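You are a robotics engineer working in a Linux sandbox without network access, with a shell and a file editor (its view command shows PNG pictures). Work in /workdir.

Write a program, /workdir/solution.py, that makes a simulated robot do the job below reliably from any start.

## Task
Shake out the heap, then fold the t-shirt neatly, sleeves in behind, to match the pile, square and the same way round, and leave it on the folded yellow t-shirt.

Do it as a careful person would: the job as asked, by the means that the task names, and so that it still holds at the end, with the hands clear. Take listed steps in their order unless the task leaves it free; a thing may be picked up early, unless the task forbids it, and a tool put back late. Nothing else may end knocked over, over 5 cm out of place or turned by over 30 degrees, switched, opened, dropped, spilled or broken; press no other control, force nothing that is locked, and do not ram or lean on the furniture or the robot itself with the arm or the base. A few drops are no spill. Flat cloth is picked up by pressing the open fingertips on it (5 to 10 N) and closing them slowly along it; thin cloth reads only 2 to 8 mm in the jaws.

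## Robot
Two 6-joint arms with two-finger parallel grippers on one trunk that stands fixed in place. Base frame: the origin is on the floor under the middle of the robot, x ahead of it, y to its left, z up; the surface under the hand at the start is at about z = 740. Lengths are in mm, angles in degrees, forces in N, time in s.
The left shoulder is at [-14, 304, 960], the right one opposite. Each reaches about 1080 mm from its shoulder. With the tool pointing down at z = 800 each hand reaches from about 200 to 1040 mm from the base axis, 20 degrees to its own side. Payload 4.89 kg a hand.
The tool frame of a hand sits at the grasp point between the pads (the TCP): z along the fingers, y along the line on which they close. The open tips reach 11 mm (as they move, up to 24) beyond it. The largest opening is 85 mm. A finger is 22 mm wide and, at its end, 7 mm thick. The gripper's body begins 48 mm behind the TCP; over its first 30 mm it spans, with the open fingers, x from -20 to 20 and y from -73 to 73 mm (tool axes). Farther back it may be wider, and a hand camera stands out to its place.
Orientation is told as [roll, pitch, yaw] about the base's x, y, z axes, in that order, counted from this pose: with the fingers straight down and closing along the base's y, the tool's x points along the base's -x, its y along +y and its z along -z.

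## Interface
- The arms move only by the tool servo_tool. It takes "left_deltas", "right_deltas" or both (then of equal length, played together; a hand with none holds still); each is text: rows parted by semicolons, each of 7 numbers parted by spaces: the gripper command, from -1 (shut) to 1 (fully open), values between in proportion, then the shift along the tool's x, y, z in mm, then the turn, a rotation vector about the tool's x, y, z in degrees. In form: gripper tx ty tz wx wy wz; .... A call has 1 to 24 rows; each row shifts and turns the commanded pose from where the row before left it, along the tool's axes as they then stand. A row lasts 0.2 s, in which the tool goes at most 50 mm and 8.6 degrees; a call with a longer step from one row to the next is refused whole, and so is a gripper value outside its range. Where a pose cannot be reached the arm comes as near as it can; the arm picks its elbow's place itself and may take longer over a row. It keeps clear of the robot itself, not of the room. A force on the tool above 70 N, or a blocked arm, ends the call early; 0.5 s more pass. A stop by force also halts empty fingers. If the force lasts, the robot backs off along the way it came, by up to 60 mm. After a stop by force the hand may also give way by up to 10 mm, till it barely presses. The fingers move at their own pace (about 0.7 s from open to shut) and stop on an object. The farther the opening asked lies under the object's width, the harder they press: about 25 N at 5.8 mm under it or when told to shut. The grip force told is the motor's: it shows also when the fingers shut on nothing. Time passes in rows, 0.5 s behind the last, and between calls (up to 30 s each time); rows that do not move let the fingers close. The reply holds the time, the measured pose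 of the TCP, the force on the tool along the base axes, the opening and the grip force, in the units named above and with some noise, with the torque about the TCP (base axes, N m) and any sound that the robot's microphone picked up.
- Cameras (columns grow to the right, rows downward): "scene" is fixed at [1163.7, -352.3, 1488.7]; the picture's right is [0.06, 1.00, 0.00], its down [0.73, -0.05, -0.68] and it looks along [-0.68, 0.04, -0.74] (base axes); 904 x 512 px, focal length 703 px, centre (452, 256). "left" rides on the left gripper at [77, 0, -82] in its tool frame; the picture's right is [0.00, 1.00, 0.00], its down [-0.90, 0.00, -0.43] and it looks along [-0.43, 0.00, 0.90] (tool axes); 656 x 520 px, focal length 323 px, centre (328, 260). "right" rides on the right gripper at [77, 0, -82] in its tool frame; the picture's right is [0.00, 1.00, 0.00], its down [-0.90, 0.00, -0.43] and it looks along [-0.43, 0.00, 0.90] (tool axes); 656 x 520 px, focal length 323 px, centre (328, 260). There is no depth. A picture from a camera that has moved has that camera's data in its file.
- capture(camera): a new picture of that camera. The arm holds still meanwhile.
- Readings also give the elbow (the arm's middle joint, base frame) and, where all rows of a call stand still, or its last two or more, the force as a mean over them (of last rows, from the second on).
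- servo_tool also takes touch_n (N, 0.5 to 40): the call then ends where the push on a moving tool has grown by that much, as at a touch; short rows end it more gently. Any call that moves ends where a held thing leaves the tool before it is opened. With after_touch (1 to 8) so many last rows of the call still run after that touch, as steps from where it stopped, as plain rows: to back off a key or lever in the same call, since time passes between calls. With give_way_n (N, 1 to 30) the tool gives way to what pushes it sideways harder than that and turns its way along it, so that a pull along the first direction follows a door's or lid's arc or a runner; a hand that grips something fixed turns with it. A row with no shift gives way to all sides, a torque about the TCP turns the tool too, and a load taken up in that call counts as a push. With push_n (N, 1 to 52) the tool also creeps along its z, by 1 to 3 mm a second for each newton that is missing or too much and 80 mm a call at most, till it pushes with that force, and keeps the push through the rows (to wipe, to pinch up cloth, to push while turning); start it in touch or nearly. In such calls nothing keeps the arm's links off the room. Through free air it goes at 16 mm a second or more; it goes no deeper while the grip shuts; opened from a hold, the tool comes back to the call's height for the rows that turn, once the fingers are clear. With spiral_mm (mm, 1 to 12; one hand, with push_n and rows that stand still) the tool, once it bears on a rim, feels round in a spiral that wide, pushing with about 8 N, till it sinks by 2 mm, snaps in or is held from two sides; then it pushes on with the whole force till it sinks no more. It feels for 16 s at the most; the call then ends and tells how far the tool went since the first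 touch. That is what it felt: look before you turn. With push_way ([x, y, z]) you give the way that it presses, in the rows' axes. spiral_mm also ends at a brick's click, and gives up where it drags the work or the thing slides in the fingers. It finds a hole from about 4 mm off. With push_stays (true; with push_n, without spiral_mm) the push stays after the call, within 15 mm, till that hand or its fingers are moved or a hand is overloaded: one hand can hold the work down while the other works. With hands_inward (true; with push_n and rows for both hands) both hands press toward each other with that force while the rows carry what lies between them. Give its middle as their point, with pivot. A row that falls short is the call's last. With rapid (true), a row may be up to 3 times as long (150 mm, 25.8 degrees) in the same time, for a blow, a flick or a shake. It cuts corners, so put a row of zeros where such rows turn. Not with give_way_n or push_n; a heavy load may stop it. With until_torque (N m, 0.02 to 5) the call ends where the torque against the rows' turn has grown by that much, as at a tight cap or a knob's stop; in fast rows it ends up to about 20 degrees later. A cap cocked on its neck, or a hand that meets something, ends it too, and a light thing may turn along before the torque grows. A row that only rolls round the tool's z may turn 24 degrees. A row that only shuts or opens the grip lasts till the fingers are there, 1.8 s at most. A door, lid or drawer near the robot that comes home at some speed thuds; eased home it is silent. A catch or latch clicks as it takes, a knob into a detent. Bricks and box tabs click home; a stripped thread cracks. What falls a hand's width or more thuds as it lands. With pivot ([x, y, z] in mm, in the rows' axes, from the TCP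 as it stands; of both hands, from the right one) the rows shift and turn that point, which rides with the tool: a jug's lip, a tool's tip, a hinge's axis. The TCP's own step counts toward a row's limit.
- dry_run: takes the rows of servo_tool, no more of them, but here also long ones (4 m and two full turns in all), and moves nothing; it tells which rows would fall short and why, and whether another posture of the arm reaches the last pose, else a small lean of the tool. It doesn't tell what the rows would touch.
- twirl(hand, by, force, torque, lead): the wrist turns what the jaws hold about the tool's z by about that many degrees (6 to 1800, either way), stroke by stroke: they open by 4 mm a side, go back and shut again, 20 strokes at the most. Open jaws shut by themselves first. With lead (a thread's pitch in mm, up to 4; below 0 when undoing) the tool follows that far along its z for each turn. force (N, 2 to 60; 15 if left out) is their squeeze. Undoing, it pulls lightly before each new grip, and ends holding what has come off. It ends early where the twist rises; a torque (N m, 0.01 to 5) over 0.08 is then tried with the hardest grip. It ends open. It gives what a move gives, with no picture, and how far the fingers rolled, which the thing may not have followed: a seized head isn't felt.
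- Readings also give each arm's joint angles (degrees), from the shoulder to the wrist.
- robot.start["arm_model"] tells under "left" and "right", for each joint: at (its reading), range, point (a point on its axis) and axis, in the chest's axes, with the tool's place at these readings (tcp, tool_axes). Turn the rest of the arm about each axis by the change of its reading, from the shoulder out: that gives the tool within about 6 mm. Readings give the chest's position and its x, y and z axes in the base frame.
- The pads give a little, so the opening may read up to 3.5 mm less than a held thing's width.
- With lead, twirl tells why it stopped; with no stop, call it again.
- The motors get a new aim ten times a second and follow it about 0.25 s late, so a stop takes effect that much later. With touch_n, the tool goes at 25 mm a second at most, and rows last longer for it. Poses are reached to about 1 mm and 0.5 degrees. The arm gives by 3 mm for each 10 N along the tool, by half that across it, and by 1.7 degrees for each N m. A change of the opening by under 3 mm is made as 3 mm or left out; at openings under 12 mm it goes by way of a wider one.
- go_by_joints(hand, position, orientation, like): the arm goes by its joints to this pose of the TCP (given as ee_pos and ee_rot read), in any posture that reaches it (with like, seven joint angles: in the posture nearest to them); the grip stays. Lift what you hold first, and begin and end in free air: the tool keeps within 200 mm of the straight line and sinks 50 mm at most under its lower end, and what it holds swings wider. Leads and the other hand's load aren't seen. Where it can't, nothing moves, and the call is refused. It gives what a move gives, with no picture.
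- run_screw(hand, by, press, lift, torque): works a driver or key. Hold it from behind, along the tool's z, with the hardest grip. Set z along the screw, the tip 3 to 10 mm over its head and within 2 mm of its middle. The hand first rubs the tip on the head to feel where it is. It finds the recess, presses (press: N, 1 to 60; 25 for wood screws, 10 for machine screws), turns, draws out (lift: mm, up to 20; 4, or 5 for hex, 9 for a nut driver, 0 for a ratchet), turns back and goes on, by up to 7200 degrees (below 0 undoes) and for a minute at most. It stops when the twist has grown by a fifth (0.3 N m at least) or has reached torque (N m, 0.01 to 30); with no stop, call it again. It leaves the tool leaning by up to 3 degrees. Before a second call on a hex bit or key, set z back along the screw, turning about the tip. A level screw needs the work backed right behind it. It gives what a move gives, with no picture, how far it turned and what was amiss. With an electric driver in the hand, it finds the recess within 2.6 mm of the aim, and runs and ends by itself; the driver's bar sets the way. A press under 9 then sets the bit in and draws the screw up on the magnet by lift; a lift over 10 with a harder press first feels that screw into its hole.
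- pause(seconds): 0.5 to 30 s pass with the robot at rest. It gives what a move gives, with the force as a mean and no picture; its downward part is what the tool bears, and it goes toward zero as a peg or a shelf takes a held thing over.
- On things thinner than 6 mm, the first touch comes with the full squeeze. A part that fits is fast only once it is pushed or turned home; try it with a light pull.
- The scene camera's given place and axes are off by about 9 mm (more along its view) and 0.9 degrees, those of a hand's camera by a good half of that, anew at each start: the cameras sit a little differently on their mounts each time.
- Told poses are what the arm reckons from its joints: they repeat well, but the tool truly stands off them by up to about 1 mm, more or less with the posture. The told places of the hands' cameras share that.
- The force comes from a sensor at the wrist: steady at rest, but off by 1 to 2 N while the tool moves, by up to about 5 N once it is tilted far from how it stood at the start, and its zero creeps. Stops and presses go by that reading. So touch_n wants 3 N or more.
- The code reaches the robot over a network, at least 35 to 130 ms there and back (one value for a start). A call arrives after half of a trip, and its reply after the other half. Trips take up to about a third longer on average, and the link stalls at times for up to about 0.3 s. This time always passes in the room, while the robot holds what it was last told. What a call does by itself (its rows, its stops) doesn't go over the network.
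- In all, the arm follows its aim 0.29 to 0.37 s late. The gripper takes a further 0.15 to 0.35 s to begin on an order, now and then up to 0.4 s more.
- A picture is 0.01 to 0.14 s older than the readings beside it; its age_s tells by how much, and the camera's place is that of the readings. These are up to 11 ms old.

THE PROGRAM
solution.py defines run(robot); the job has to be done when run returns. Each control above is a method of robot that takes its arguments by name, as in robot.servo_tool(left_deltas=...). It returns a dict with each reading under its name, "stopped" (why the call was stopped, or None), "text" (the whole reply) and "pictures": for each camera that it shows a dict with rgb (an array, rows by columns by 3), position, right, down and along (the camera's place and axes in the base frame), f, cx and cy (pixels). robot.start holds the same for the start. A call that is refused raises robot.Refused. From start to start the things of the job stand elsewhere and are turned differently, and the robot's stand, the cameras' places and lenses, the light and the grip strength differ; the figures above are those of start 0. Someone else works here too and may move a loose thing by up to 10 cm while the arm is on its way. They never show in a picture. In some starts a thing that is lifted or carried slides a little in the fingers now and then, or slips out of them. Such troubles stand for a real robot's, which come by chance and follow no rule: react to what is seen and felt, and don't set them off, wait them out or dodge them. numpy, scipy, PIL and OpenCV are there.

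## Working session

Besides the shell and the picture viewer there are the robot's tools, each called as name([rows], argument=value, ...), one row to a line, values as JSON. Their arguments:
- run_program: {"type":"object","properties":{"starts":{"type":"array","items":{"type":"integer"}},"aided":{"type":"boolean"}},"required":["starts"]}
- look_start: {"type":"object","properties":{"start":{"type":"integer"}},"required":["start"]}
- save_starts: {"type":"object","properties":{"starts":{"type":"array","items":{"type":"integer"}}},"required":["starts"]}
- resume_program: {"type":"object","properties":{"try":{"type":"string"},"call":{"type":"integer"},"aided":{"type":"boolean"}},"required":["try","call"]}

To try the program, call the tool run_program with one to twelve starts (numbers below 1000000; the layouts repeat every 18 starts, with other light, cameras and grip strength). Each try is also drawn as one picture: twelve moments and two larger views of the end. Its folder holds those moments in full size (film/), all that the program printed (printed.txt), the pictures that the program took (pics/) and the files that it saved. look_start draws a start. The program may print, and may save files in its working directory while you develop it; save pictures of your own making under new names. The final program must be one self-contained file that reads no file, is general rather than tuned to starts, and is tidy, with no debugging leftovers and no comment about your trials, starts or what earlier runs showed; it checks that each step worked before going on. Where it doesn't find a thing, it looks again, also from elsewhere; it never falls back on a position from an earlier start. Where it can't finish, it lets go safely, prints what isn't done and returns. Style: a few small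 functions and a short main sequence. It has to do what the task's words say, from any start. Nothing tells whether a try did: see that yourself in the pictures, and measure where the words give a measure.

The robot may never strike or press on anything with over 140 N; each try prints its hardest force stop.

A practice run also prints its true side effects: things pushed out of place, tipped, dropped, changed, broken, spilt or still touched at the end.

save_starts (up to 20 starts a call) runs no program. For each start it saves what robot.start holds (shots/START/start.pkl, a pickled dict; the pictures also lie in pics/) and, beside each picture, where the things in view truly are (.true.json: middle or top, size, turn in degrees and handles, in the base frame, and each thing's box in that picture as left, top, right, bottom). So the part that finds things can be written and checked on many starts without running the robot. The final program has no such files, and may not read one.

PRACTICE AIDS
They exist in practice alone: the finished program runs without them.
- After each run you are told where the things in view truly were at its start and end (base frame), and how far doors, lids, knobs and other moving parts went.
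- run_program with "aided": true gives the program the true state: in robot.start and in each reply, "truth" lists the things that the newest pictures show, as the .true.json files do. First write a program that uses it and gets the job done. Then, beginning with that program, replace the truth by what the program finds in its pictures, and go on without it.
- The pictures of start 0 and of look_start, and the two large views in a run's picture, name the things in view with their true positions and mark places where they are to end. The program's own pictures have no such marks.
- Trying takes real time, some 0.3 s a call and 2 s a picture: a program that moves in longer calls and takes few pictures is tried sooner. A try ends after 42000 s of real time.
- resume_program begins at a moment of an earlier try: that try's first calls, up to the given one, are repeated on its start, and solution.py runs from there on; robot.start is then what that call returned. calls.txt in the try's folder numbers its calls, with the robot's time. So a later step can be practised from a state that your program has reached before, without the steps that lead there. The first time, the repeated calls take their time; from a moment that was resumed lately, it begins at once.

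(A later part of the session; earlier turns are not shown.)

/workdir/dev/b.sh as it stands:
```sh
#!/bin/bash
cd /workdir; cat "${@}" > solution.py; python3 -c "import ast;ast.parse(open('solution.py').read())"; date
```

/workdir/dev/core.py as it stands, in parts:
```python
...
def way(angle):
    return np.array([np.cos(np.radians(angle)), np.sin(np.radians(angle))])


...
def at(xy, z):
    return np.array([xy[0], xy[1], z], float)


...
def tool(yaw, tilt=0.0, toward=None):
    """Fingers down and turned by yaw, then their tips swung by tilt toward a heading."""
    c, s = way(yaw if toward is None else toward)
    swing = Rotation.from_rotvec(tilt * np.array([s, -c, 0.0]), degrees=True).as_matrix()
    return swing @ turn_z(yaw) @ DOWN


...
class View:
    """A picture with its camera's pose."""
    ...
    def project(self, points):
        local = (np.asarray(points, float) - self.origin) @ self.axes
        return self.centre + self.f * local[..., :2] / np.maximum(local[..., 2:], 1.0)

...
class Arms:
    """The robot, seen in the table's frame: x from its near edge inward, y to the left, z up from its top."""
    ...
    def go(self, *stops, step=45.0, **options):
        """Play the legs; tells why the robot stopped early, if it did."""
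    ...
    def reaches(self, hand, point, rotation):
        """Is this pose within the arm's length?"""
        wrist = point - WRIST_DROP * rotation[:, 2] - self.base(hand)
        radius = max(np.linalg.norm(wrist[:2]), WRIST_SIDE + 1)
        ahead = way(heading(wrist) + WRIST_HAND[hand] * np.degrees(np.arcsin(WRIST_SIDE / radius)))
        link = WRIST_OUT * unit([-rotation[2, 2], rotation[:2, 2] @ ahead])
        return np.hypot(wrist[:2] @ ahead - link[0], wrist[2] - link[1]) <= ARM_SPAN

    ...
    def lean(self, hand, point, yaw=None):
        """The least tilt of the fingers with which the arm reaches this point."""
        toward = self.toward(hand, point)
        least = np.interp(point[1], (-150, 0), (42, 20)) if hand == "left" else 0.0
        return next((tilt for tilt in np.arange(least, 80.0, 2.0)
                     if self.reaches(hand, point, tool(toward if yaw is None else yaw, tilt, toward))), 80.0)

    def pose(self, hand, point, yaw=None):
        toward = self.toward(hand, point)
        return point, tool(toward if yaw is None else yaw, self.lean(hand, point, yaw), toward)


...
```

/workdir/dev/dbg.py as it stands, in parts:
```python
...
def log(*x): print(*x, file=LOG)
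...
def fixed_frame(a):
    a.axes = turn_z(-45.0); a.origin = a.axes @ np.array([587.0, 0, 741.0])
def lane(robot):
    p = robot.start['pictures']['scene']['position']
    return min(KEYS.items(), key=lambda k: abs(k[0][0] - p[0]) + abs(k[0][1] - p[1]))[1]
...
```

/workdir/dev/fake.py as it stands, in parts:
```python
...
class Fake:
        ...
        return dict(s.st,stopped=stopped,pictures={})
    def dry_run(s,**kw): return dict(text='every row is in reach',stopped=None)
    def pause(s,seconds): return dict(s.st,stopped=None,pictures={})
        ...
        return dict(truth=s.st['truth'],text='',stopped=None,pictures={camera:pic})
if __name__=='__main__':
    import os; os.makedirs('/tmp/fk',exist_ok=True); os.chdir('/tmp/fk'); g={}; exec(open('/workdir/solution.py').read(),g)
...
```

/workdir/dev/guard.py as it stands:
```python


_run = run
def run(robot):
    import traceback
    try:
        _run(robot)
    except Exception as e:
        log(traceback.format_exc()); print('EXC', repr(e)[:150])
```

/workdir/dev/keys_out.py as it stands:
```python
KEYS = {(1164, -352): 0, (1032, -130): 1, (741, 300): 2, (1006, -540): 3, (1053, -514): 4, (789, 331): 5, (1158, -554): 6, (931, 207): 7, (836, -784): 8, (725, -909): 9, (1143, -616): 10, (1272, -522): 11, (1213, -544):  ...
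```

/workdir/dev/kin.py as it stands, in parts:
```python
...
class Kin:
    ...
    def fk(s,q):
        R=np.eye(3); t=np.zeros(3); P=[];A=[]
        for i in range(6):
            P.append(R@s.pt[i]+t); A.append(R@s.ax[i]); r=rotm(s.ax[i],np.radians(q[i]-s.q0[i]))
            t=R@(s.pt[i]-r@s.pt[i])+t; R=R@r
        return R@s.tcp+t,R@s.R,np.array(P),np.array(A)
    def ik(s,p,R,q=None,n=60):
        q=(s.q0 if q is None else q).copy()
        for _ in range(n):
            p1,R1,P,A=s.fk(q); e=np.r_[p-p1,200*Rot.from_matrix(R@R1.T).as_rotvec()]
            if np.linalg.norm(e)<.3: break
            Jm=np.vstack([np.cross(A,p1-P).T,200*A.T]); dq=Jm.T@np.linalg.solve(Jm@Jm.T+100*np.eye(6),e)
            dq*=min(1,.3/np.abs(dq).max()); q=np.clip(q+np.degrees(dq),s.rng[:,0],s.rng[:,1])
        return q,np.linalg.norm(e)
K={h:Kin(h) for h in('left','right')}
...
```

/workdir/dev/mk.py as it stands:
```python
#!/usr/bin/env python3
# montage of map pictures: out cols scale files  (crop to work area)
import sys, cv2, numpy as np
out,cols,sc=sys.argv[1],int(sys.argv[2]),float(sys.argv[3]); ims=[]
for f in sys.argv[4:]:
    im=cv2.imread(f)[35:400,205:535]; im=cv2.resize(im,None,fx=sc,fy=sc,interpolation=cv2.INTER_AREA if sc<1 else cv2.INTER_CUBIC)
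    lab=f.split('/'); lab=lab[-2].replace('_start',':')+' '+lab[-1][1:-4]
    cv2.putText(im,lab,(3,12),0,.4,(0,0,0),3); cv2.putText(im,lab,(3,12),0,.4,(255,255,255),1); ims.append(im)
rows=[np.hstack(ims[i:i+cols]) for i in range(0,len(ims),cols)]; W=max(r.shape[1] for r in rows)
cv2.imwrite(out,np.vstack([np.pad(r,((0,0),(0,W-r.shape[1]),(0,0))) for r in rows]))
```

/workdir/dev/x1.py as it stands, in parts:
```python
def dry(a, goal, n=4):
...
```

View /workdir/dev/m0.png

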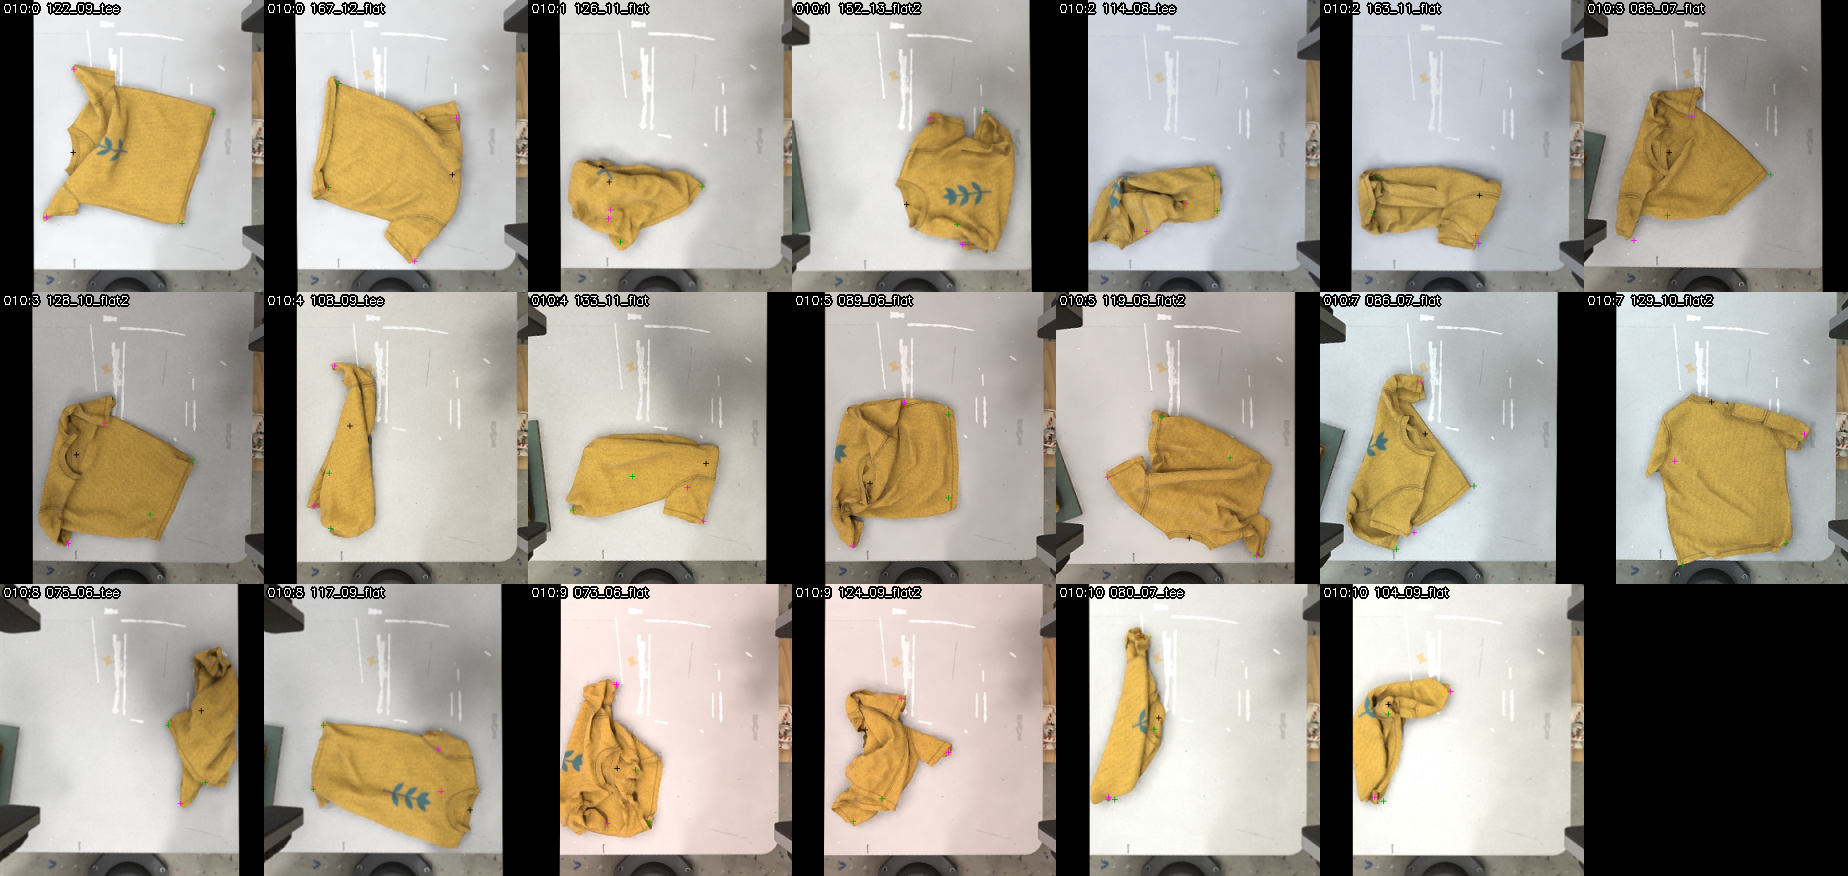

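View /workdir/dev/m1.png

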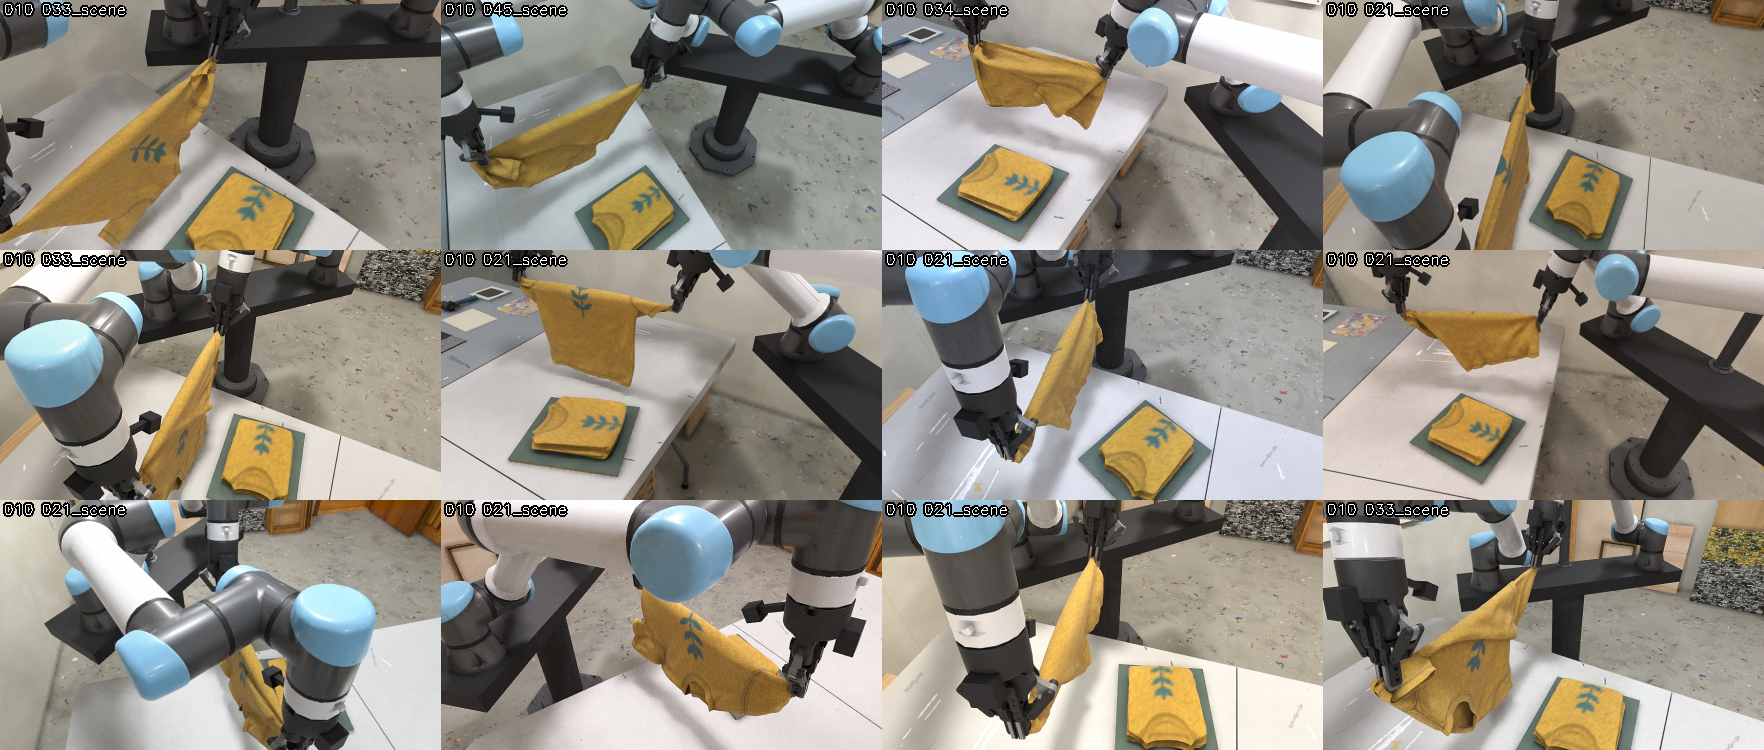

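```bash
cd /workdir; python3 - <<'E'
import re
tot=0
for i in range(12):
    L=open(f'runs/010_start{i}/log.txt').read().split('\n'); out=[]; last=None
    for l in L:
        m=re.match(r'(\w+)( \d+)?\s+#(\d+) t=([\d.]+) wall=(\d+) \| l .* w([\d.]+) \| r .* w([\d.]+)',l)
        if not m: continue
        tag,t,w,wl,wr=m[1],float(m[4]),int(m[5]),float(m[6]),float(m[7])
        if tag=='pinched': out.append('%s%s(%.0fs/%d)'%('L%.1f'%wl if wl<20 and last[3]>20 else '', 'R%.1f'%wr if wr<20 and last[4]>20 else '',t-last[1],w-last[2]))
        if tag=='taut': out.append('T'+m[2].strip()+'[%.1f %.1f]'%(wl,wr))
        last=(tag,t,w,wl,wr)
    tot+=last[2]; print(i,[2,1,3][i%3],last[1],last[2],' '.join(out))
print(tot)
E
ls -l --time-style=+%T runs/010_start*/film.png | awk '{print $6}' | xargs
```

```text
0 2 167.2 1755 R6.4(7s/171) R3.5(7s/78) L4.5(2s/33) T484[3.8 3.5] R4.5(7s/95) L7.0R3.5(8s/132) T354[3.8 3.5] R3.8(3s/38) L3.5R3.8(7s/73) T308[3.5 3.8]
1 1 152.2 1880 R7.2(6s/148) R7.6(6s/104) R8.4(6s/75) L3.0(2s/35) T428[3.0 4.6] R8.0(6s/117) L2.7R6.8(3s/57) T121[2.7 6.5] L5.3R4.9(3s/35) T266[5.3 4.6]
2 3 163.0 1951 R7.6(12s/274) R4.8(7s/98) L3.6(12s/175) T404[3.6 2.9] L4.8R5.1(8s/166) T61[4.4 4.8] R6.5(8s/79) L4.4R8.0(8s/99) T104[4.4 7.6]
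3 2 128.9 1642 R3.9(3s/62) L3.5(7s/95) T493[3.5 3.5] R9.0(2s/53) L5.1R3.5(3s/79) T265[5.1 3.1] R6.6(3s/43) L6.2R5.9(7s/114) T220[5.9 5.1]
4 1 133.2 1604 R7.2(6s/135) R3.6(6s/76) L4.3(2s/31) T439[4.3 3.6] R4.0(3s/44) L4.0R4.0(3s/66) T351[4.0 4.0] L5.2R3.1(3s/58) T145[4.8 2.9]
5 3 119.7 1501 R6.1(7s/162) L4.3(12s/168) T499[4.3 5.5] L3.5R6.1(8s/148) T244[3.2 2.0] L4.1R4.9(7s/123) T202[4.1 4.3]
6 2 92.3 1105 R4.0(3s/77) L2.8(11s/201) T432[2.8 4.0] R4.8(11s/126) R3.5(3s/34) R4.0(3s/38)
7 1 129.1 1671 R5.3(3s/65) L2.9(6s/104) T423[2.9 4.8] R4.3(3s/51) L7.9R6.5(6s/134) T265[7.7 4.1] R3.6(3s/33) L3.6R6.7(6s/112) T266[3.6 6.0]
8 3 117.0 1570 R4.8(3s/62) L6.4(7s/144) T402[6.0 4.4] L4.8R8.5(8s/158) T421[4.8 7.6] R6.4(3s/57) L6.4R6.4(8s/124) T174[5.3 4.8]
9 2 124.7 1593 R4.3(3s/54) L6.4(7s/106) T420[6.0 4.1] L4.8R3.6(7s/148) T264[4.8 3.6] R4.1(7s/86) L2.4R6.0(11s/164) T265[2.4 4.3]
10 1 104.2 1504 R6.7(6s/125) L7.0(2s/41) T445[6.7 3.5] R7.7(2s/39) L7.0R5.1(2s/44) T402[7.0 5.1] L7.0R9.0(2s/56) T218[6.1 8.3]
11 3 133.8 1534 R7.5(7s/187) R4.8(7s/98) L2.0(3s/33) T487[2.0 4.8] R7.1(7s/141) R7.1(7s/122) R7.5(4s/61)
19310
00:00:00 00:00:00 00:00:00 00:00:00 00:00:00 00:00:00 00:00:00 00:00:00 00:00:00 00:00:00 00:00:00 00:00:00
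```

```bash
cd /workdir; python3 dev/mk.py dev/m0.png 7 0.8 $(ls runs/010_start{0,1,2,3,5,6,7,9,10,11}/k*_tail.png | sort -V)  runs/010_start{0,3,2,4}/k004*pick.png
```

```text
[ WARN:0@0.085] global loadsave.cpp:275 findDecoder imread_('runs/010_start2/k004*pick.png'): can't open/read file: check file path/integrity
Traceback (most recent call last):
  File "/workdir/dev/mk.py", line 6, in <module>
    im=cv2.imread(f)[35:400,205:535]; im=cv2.resize(im,None,fx=sc,fy=sc,interpolation=cv2.INTER_AREA if sc<1 else cv2.INTER_CUBIC)
       ~~~~~~~~~~~~~^^^^^^^^^^^^^^^^
TypeError: 'NoneType' object is not subscriptable
```

View /workdir/dev/m0.png

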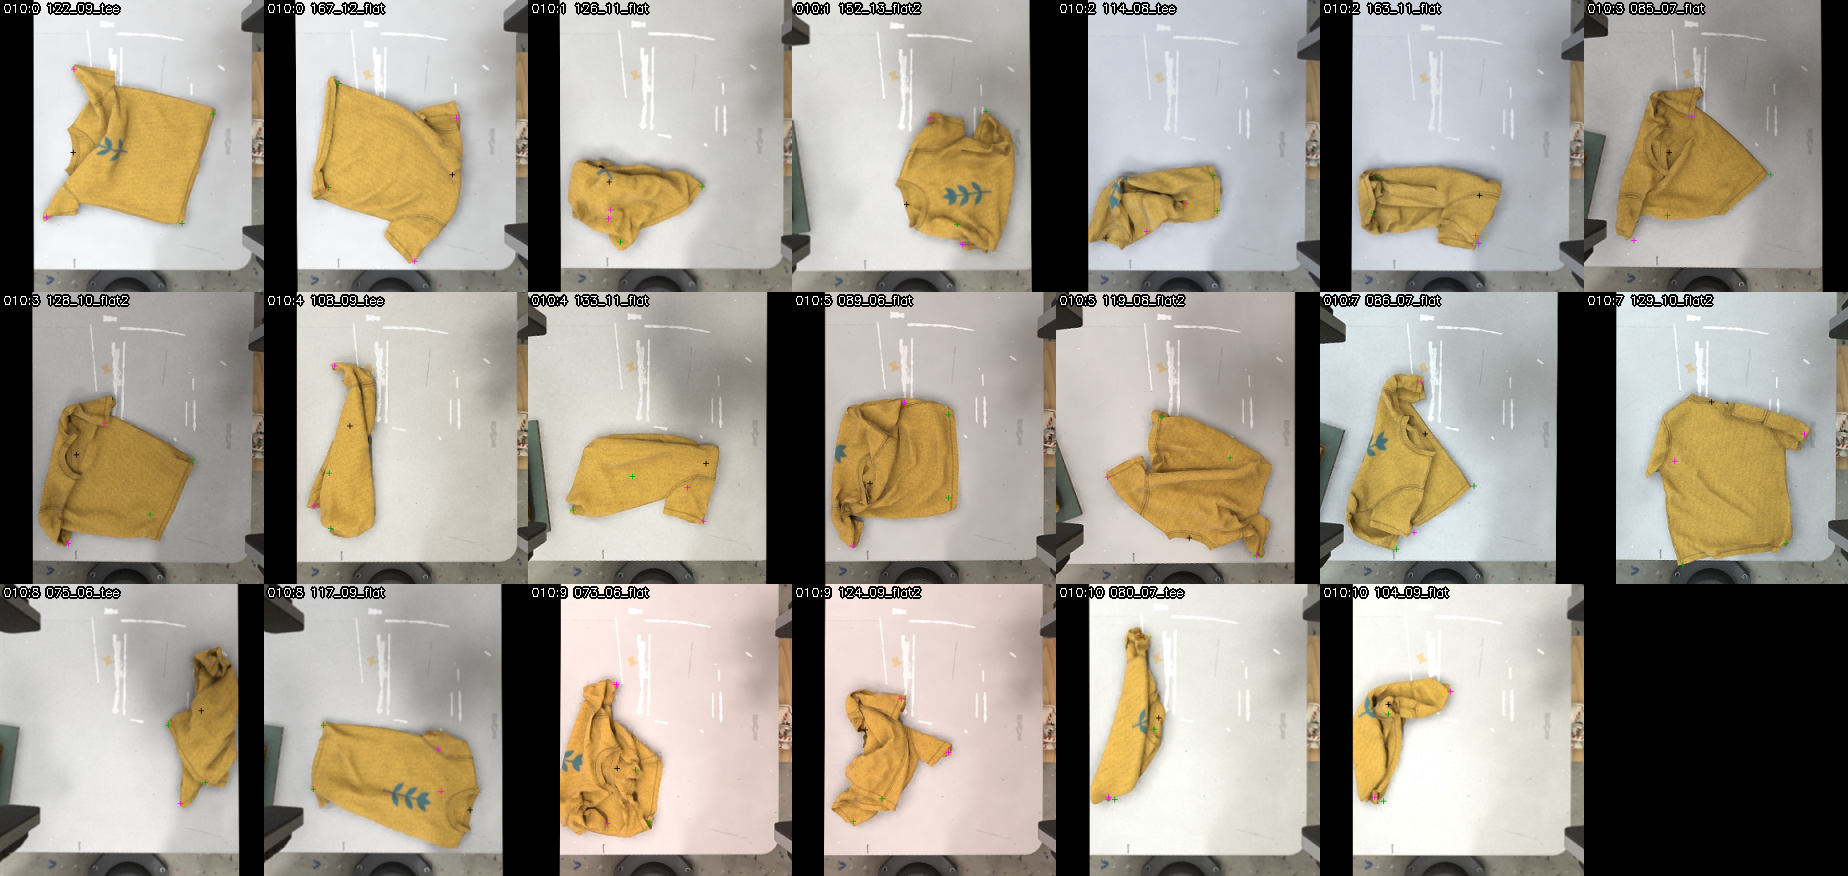

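```bash
cd /workdir; python3 dev/mk.py dev/m0.png 7 0.8 $(ls runs/010_start{0,1,2,3,5,6,7,9,10,11}/k*_tail.png | sort -V)  runs/010_start{0,3,2,4}/k*_02_pick.png
```

```text
(no output)
```

View /workdir/dev/m0.png

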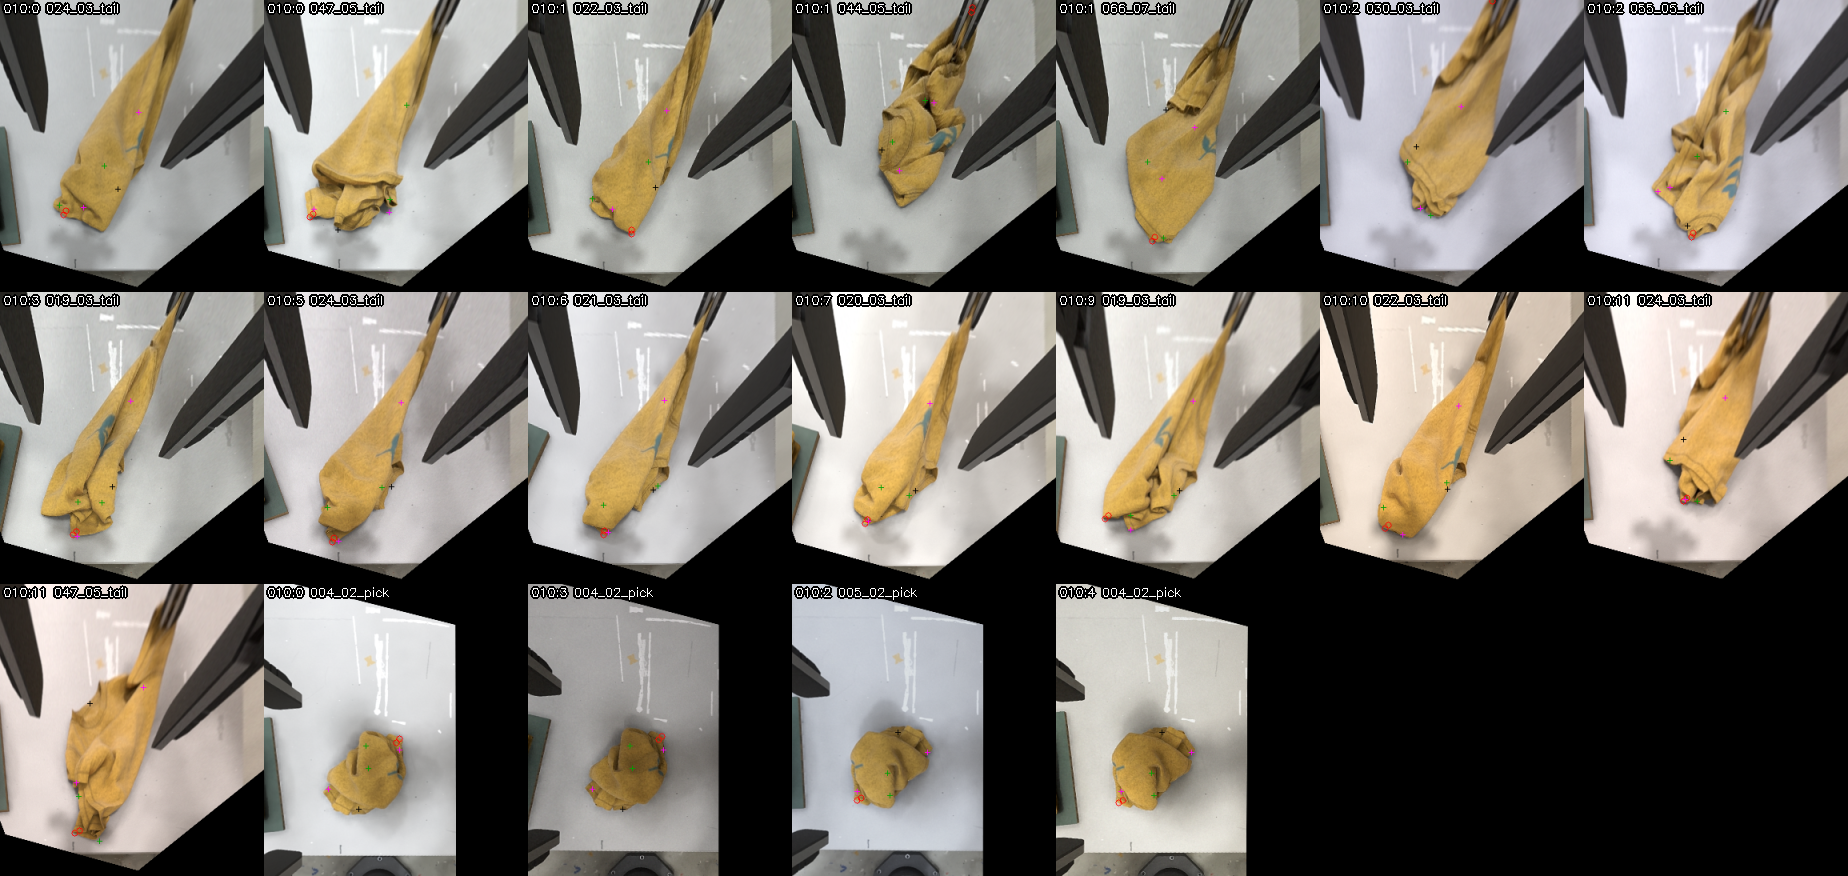

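```bash
cd /workdir; cat > dev/big.py <<'E'
#!/usr/bin/env python3
# big.py out cols scale pkl... : ortho pictures with a 50 mm grid (x up, y left)
import sys, pickle, numpy as np, cv2
exec(open('/workdir/dev/core.py').read())
def load(f):
    d=pickle.load(open(f,'rb')); return View(*d['view']), d
def ortho(v,s=1.0,xr=(-30,600),yr=(-360,260),z=4,grid=True):
    X,Y=np.meshgrid(np.arange(xr[1],xr[0],-1/s),np.arange(yr[1],yr[0],-1/s),indexing='ij')
    px=v.project(np.dstack([X,Y,np.full(X.shape,z)])).astype(np.float32); im=cv2.remap(v.rgb,px[...,0],px[...,1],cv2.INTER_CUBIC)[...,::-1].copy()
    if grid:
        for x in range(-1000,1000,50):
            for y in range(-1000,1000,50):
                c=(int((yr[1]-y)*s),int((xr[1]-x)*s)); cv2.circle(im,c,1,(255,0,0),-1)
            if x%100==0:
                cv2.putText(im,str(x),(0,int((xr[1]-x)*s)),0,.35,(200,0,0),1); cv2.putText(im,str(x),(int((yr[1]-x)*s),im.shape[0]-3),0,.35,(200,0,0),1)
    return im
def tile(ims,cols):
    H=max(i.shape[0] for i in ims); ims=[np.pad(i,((0,H-i.shape[0]),(0,0),(0,0))) for i in ims]
    rows=[np.hstack(ims[i:i+cols]) for i in range(0,len(ims),cols)]; W=max(r.shape[1] for r in rows)
    return np.vstack([np.pad(r,((0,0),(0,W-r.shape[1]),(0,0))) for r in rows])
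def label(im,f):
    lab=f.split('/'); lab=lab[-2].replace('_start',':')+' '+lab[-1][1:-4]
    cv2.putText(im,lab,(3,12),0,.4,(0,0,0),3); cv2.putText(im,lab,(3,12),0,.4,(255,255,255),1); return im
if __name__=='__main__':
    cv2.imwrite(sys.argv[1],tile([label(ortho(load(f)[0],float(sys.argv[3])),f) for f in sys.argv[4:]],int(sys.argv[2])))
E
python3 dev/big.py dev/m0.png 3 1.0 runs/010_start0/k*_tee.pkl runs/010_start0/k*_close.pkl runs/010_start7/k*_close.pkl runs/010_start5/k*_close.pkl runs/010_start8/k*_close.pkl runs/010_start3/k*_close.pkl; grep -A1 -E "^(tee|flat)" runs/010_start0/log.txt | grep TRUE;  grep -A1 -E "^(flat2)" runs/010_start7/log.txt | grep TRUE
```

```text
      TRUE hem [[111.0, -165.0, 4.0], [385.0, -244.0, 1.0]] slv [[496.0, 105.0, 9.0], [127.0, 174.0, 1.0]] neck [290.0, 106.0, 1.0] open 0.71 top 43 
      TRUE hem [[201.0, 129.0, 16.0], [462.0, 104.0, 17.0]] slv [[375.0, -191.0, 26.0], [17.0, -86.0, 9.0]] neck [233.0, -181.0, 8.0] open 0.75 top 39 
      TRUE hem [[40.0, -214.0, 1.0], [-12.0, 43.0, 7.0]] slv [[247.0, 62.0, 0.0], [316.0, -261.0, 30.0]] neck [396.0, -28.0, 14.0] open 0.82 top 30 
```

View /workdir/dev/m0.png

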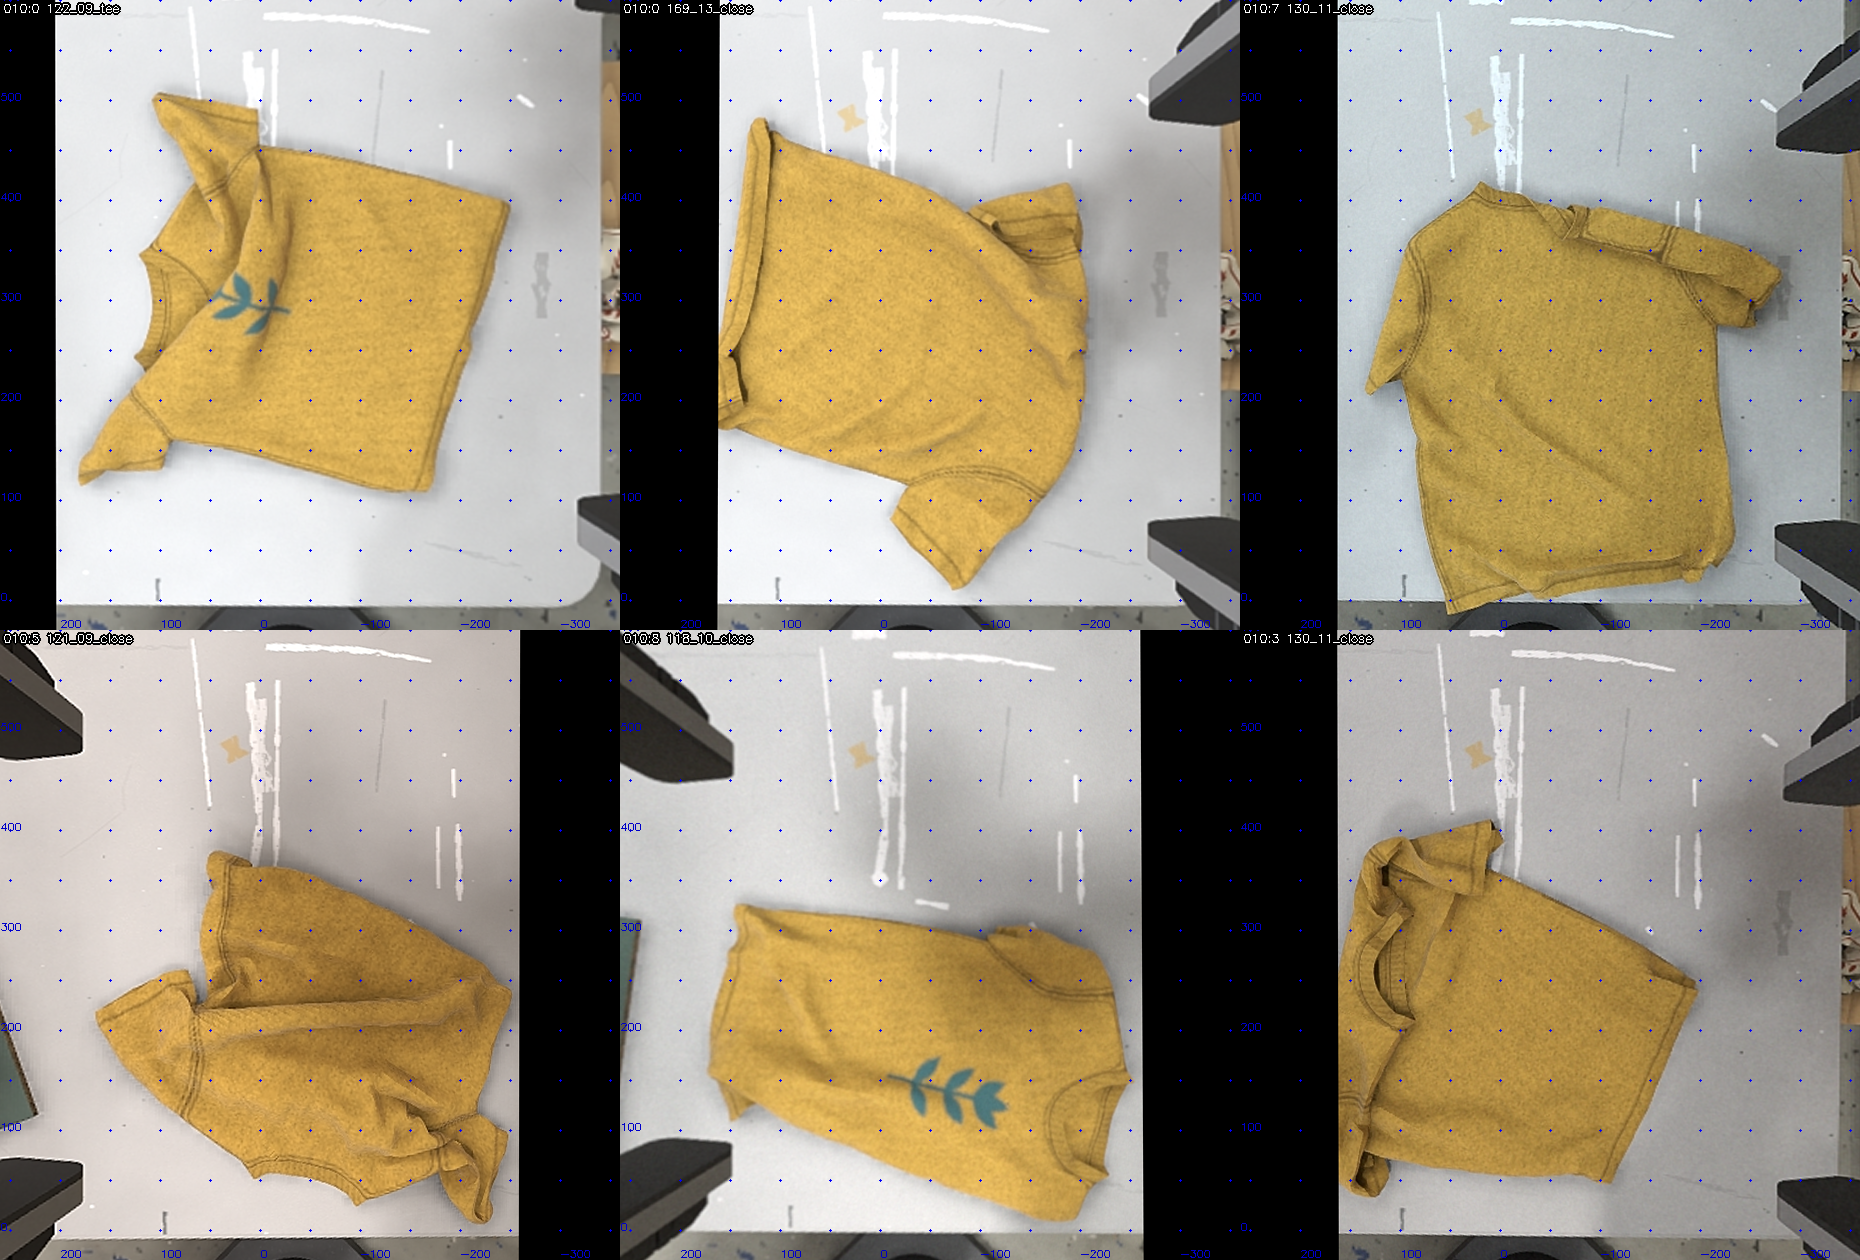

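```bash
cd /workdir; python3 - <<'E'
s=open('dev/x1.py').read()
s=s[:s.index('def run(robot)')]+'''def run(robot):
    a = Arms(robot); fixed_frame(a); rng = np.random.default_rng(lane(robot)); out = []
    a.go({"left": (np.array([0.0, 200, 250]), tool(-19, 45)), "right": (np.array([350.0, -150, 300]), tool(-19))})
    for k in range(900):
        y = rng.uniform(-280, 200); r = rng.uniform(930, 1060); z = rng.choice([25, 25, 150, 300, 440])
        p = np.array([np.sqrt(r * r - (y - 339) ** 2) - 842, y, z])
        toward = a.toward("left", p) + rng.uniform(-25, 10); yaw = toward + rng.uniform(-10, 40)
        t = next((t for t in np.arange(rng.uniform(20, 55), 88, 2) if a.reaches("left", p, tool(yaw, t, toward))), None)
        q = at(p[:2] + rng.uniform(130, 510) * way(rng.uniform(-60, 30)), z)
        ry = rng.uniform(-125, 115) if k % 2 else rng.uniform(-50, 10)
        if t is None or a.lean("right", q, ry) > 60: continue
        goal = {"left": (p, tool(yaw, t, toward)), "right": a.pose("right", q, ry)}
        out.append((goal, dry(a, goal, 1)))
    pickle.dump(out, open('dry.pkl', 'wb'))
'''
open('dev/x1.py','w').write(s)
E
dev/b.sh dev/core.py dev/keys_out.py dev/dbg.py dev/x1.py dev/guard.py
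```

```text
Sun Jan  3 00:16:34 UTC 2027
```

run_program(starts=[0,1])

```text
start 0: the program ran to its end; ended at 41 s after 781 calls; force stops 0; side effects: none; picture: runs/011_start0/film.png
truly, at the start (base frame, mm): yellow pile top [809.0, -281.0, 791.0], turned -128.0 degrees; yellow printed t-shirt middle [572.0, -533.0, 770.0], its own corners (two of the hem, then the upper outer ends) [[627.0, -577.0, 742.0], [584.0, -543.0, 741.0], [618.0, -435.0, 741.0], [561.0, -629.0, 741.0]], the middle of its top edge [529.0, -453.0, 744.0], 20% lying open; folded yellow t-shirt middle [802.0, -282.0, 780.0], turned -127.0 degrees
truly, at the end (base frame, mm): yellow pile top [809.0, -281.0, 791.0], turned -128.0 degrees; yellow printed t-shirt middle [572.0, -533.0, 770.0], its own corners (two of the hem, then the upper outer ends) [[627.0, -577.0, 742.0], [584.0, -543.0, 741.0], [618.0, -435.0, 741.0], [561.0, -629.0, 741.0]], the middle of its top edge [529.0, -453.0, 744.0], 20% lying open; folded yellow t-shirt middle [802.0, -282.0, 780.0], turned -127.0 degrees; folded yellow t-shirt middle [817.0, -283.0, 759.0], turned -130.0 degrees; stock board middle [809.0, -281.0, 744.0], turned -128.0 degrees

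start 1: the program ran to its end; ended at 67 s after 775 calls; force stops 0; side effects: none; picture: runs/011_start1/film.png
truly, at the start (base frame, mm): yellow pile top [831.0, -301.0, 791.0], turned -126.0 degrees; yellow printed t-shirt middle [572.0, -533.0, 770.0], its own corners (two of the hem, then the upper outer ends) [[627.0, -577.0, 742.0], [584.0, -543.0, 741.0], [618.0, -435.0, 741.0], [561.0, -629.0, 741.0]], the middle of its top edge [529.0, -453.0, 744.0], 20% lying open
truly, at the end (base frame, mm): yellow pile top [831.0, -301.0, 791.0], turned -126.0 degrees; yellow printed t-shirt middle [572.0, -533.0, 770.0], its own corners (two of the hem, then the upper outer ends) [[627.0, -577.0, 742.0], [584.0, -543.0, 741.0], [618.0, -435.0, 741.0], [561.0, -629.0, 741.0]], the middle of its top edge [529.0, -453.0, 744.0], 20% lying open; folded yellow t-shirt middle [824.0, -302.0, 780.0], turned -125.0 degrees; folded yellow t-shirt middle [840.0, -301.0, 759.0], turned -127.0 degrees; stock board middle [831.0, -301.0, 744.0], turned -126.0 degrees
```

```bash
cd /workdir; cat > dev/coll.py <<'E'
exec(open('/workdir/dev/kin.py').read())
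AX=Rot.from_euler('z',-45,degrees=True).as_matrix(); OR=AX@np.array([587,0,741.])
def segd(a,b,c,d):
    s=np.linspace(0,1,12)[:,None]; P=a+(b-a)*s; v=d-c; t=np.clip((P-c)@v/max(v@v,1e-9),0,1)[:,None]; return np.linalg.norm(P-c-t*v,axis=1).min()
def caps(h,q):
    p,R,P,A=K[h].fk(q); e=P[2]-A[1]*(A[1]@(P[2]-P[3]))
    cam=p+R@[77,0,-92]
    return [(P[0],P[1]),(P[1],P[2]),(P[2],e),(e,P[3]),(P[3],P[4]),(P[4],P[5]),(P[5],p-R[:,2]*110),(p-R[:,2]*110,p),(p-R[:,2]*70+R[:,1]*45,p-R[:,2]*70-R[:,1]*45),(cam,cam)]
NAMES='shoulder upper elbow fore w1 w2 w3 fingers knuckles cam'.split()
def dists(ql,qr):
    L,Rr=caps('left',ql),caps('right',qr); return np.array([[segd(*a,*b) for b in Rr] for a in L[2:]])
E
cat > dev/t4.py <<'E'
exec(open('/workdir/dev/coll.py').read())
import collections,re
D=sum([pickle.load(open(f'/workdir/runs/011_start{i}/dry.pkl','rb')) for i in (0,1)],[])
q0={'left':np.array([40,45,60,170,80,-10.]),'right':np.array([-43,9,88,97,90,21.])}
X=[];Y=[];why=collections.Counter()
for g,t in D:
    q={};bad=False
    for h in g:
        q[h],e=K[h].ik(AX@g[h][0]+OR,AX@g[h][1],q0[h]); bad|=e>1
    k='ok' if 'every row' in t else 'meet' if 'other arm' in t else re.sub(r'[\d.]+','N',t)[:90]
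    why[(k,bool(bad))]+=1
    if not bad and k in('ok','meet'): X.append(dists(q['left'],q['right'])); Y.append(k=='meet')
print(why); X=np.array(X);Y=np.array(Y); pickle.dump((X,Y),open('/tmp/xy.pkl','wb'))
T=X[~Y].min(0); np.set_printoptions(linewidth=200,precision=0,suppress=True); print(NAMES); print(T)
hit=(X[Y]<T); print('explained',hit.any((1,2)).mean()); print(hit.sum(0))
E
python3 dev/t4.py
```

```text
Counter({('ok', False): 1230, ('meet', False): 321, ("left hand would fall short: row N (row N: the arm would meet the robot's body; short by N ", False): 3})
['shoulder', 'upper', 'elbow', 'fore', 'w1', 'w2', 'w3', 'fingers', 'knuckles', 'cam']
[[358. 313. 313. 313. 607. 607. 699. 702. 667. 629.]
 [198. 171. 174. 174. 253. 253. 324. 325. 297. 270.]
 [113.  58. 140. 105. 217. 217. 302. 302. 260. 238.]
 [ 59.  18. 140. 105. 142. 139. 173. 173. 139. 100.]
 [ 54.  53. 197. 160. 142. 139. 162. 160. 131.  85.]
 [ 54.  56. 174. 172. 161. 149. 158. 130. 107.  79.]
 [ 49.  72. 154. 141. 176. 150. 138. 117.  85.  71.]
 [ 34.  34. 212. 208. 230. 226. 228. 205. 176. 154.]]
explained 0.40498442367601245
[[ 0  0  0  0  5  5  2  2  0  1]
 [52 28  0  0  0  0  2  2  0  1]
 [82 30  2  1  3  3  4  2  0  1]
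 [33  5  3  1  3  3  3  3  1  0]
 [ 1  2 24  9  3  3  2  2  3  0]
 [ 1  6 13 17  3  2  1  0  0  0]
 [ 2 23 14 11  0  4  4  3  3  0]
 [ 1  2  9  9  2  4  4  4  4  1]]
```

```bash
cd /workdir; cat > dev/t5.py <<'E'
import pickle,numpy as np
from scipy.optimize import minimize
X,Y=pickle.load(open('/tmp/xy.pkl','rb')); np.set_printoptions(linewidth=200,precision=0,suppress=True)
r0=np.array([70,65,65,50,55,55,50,20,35,30.])
def gap(r): return (X-r[2:,None]-r[None,:]).reshape(len(X),-1).min(1)
def loss(r): g=gap(r); return (1/(1+np.exp(np.clip(np.where(Y,-g,g)/4,-30,30)))).sum()+((r-r0)**2).sum()/400
r=minimize(loss,r0,method='Powell').x; g=gap(r); print(r,((g<0)!=Y).sum()); print(np.sort(g[~Y])[:40]); print(np.sort(g[Y])[-40:])
k=(X-r[2:,None]-r[None,:]).reshape(len(X),-1).argmin(1); print(np.bincount(k[Y],minlength=80).reshape(8,10)); print([(divmod(int(k[i]),10),int(g[i])) for i in np.flatnonzero(~Y&(g<-8))]); print([(divmod(int(k[i]),10),int(g[i])) for i in np.flatnonzero(Y&(g>8))])
E
python3 dev/t5.py
```

```text
[70. 87. 65. 50. 41. 39. 49. 20. 33. 30.] 94
[-109.  -39.  -15.  -10.   -9.   -9.   -8.   -7.   -6.   -4.   -4.   -4.   -3.   -2.   -1.   -1.    1.    1.    1.    2.    3.    3.    4.    4.    4.    4.    5.    5.    5.    5.    5.    6.    6.
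    6.    6.    7.    8.    8.    9.    9.]
[ 53.  54.  56.  56.  56.  58.  59.  59.  61.  62.  64.  65.  67.  69.  69.  69.  71.  72.  72.  73.  73.  74.  75.  77.  81.  82.  82.  84.  92.  93.  93.  94.  95.  98. 100. 108. 110. 116. 127.
 139.]
[[ 0  0  0  0  0  0  0  0  0  0]
 [ 0  0  0  0  0  0  0  0  0  0]
 [ 0 63  0  0  0  0  0  0  0  0]
 [ 0 91  0  0  0  0  0  0  0  0]
 [ 0 35  0  0  0  0  0  0  0  0]
 [ 0  0  0  0  0  0  0  0  0  0]
 [ 0 97  0  1  0  0  0  0  0  0]
 [ 0 34  0  0  0  0  0  0  0  0]]
[((3, 1), -39), ((7, 1), -10), ((6, 1), -8), ((6, 1), -8), ((3, 1), -108), ((2, 1), -15), ((6, 1), -9)]
[((6, 1), 81), ((6, 1), 82), ((6, 1), 30), ((7, 1), 52), ((7, 1), 25), ((6, 1), 41), ((6, 1), 10), ((6, 1), 74), ((6, 1), 51), ((6, 1), 55), ((6, 1), 22), ((7, 1), 15), ((7, 1), 29), ((6, 1), 59), ((4, 1), 77), ((6, 1), 93), ((4, 1), 38), ((6, 1), 71), ((6, 1), 50), ((6, 1), 99), ((6, 1), 126), ((7, 1), 20), ((6, 1), 98), ((6, 1), 52), ((4, 1), 27), ((6, 1), 61), ((4, 1), 11), ((7, 1), 35), ((7, 1), 72), ((4, 1), 110), ((6, 1), 92), ((6, 1), 94), ((6, 1), 10), ((6, 1), 22), ((6, 1), 12), ((6, 1), 116), ((6, 1), 92), ((6, 1), 55), ((6, 3), 80), ((6, 1), 52), ((4, 1), 107), ((6, 1), 56), ((6, 1), 68), ((6, 1), 32), ((4, 1), 138), ((6, 1), 34), ((6, 1), 93), ((4, 1), 84), ((7, 1), 60), ((4, 1), 53), ((6, 1), 58), ((6, 1), 53), ((6, 1), 73), ((4, 1), 73), ((3, 1), 71), ((3, 1), 9), ((6, 1), 72), ((6, 1), 58), ((6, 1), 64), ((7, 1), 69), ((6, 1), 25), ((6, 1), 16), ((6, 1), 65), ((4, 1), 69), ((6, 1), 52), ((4, 1), 66)]
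```

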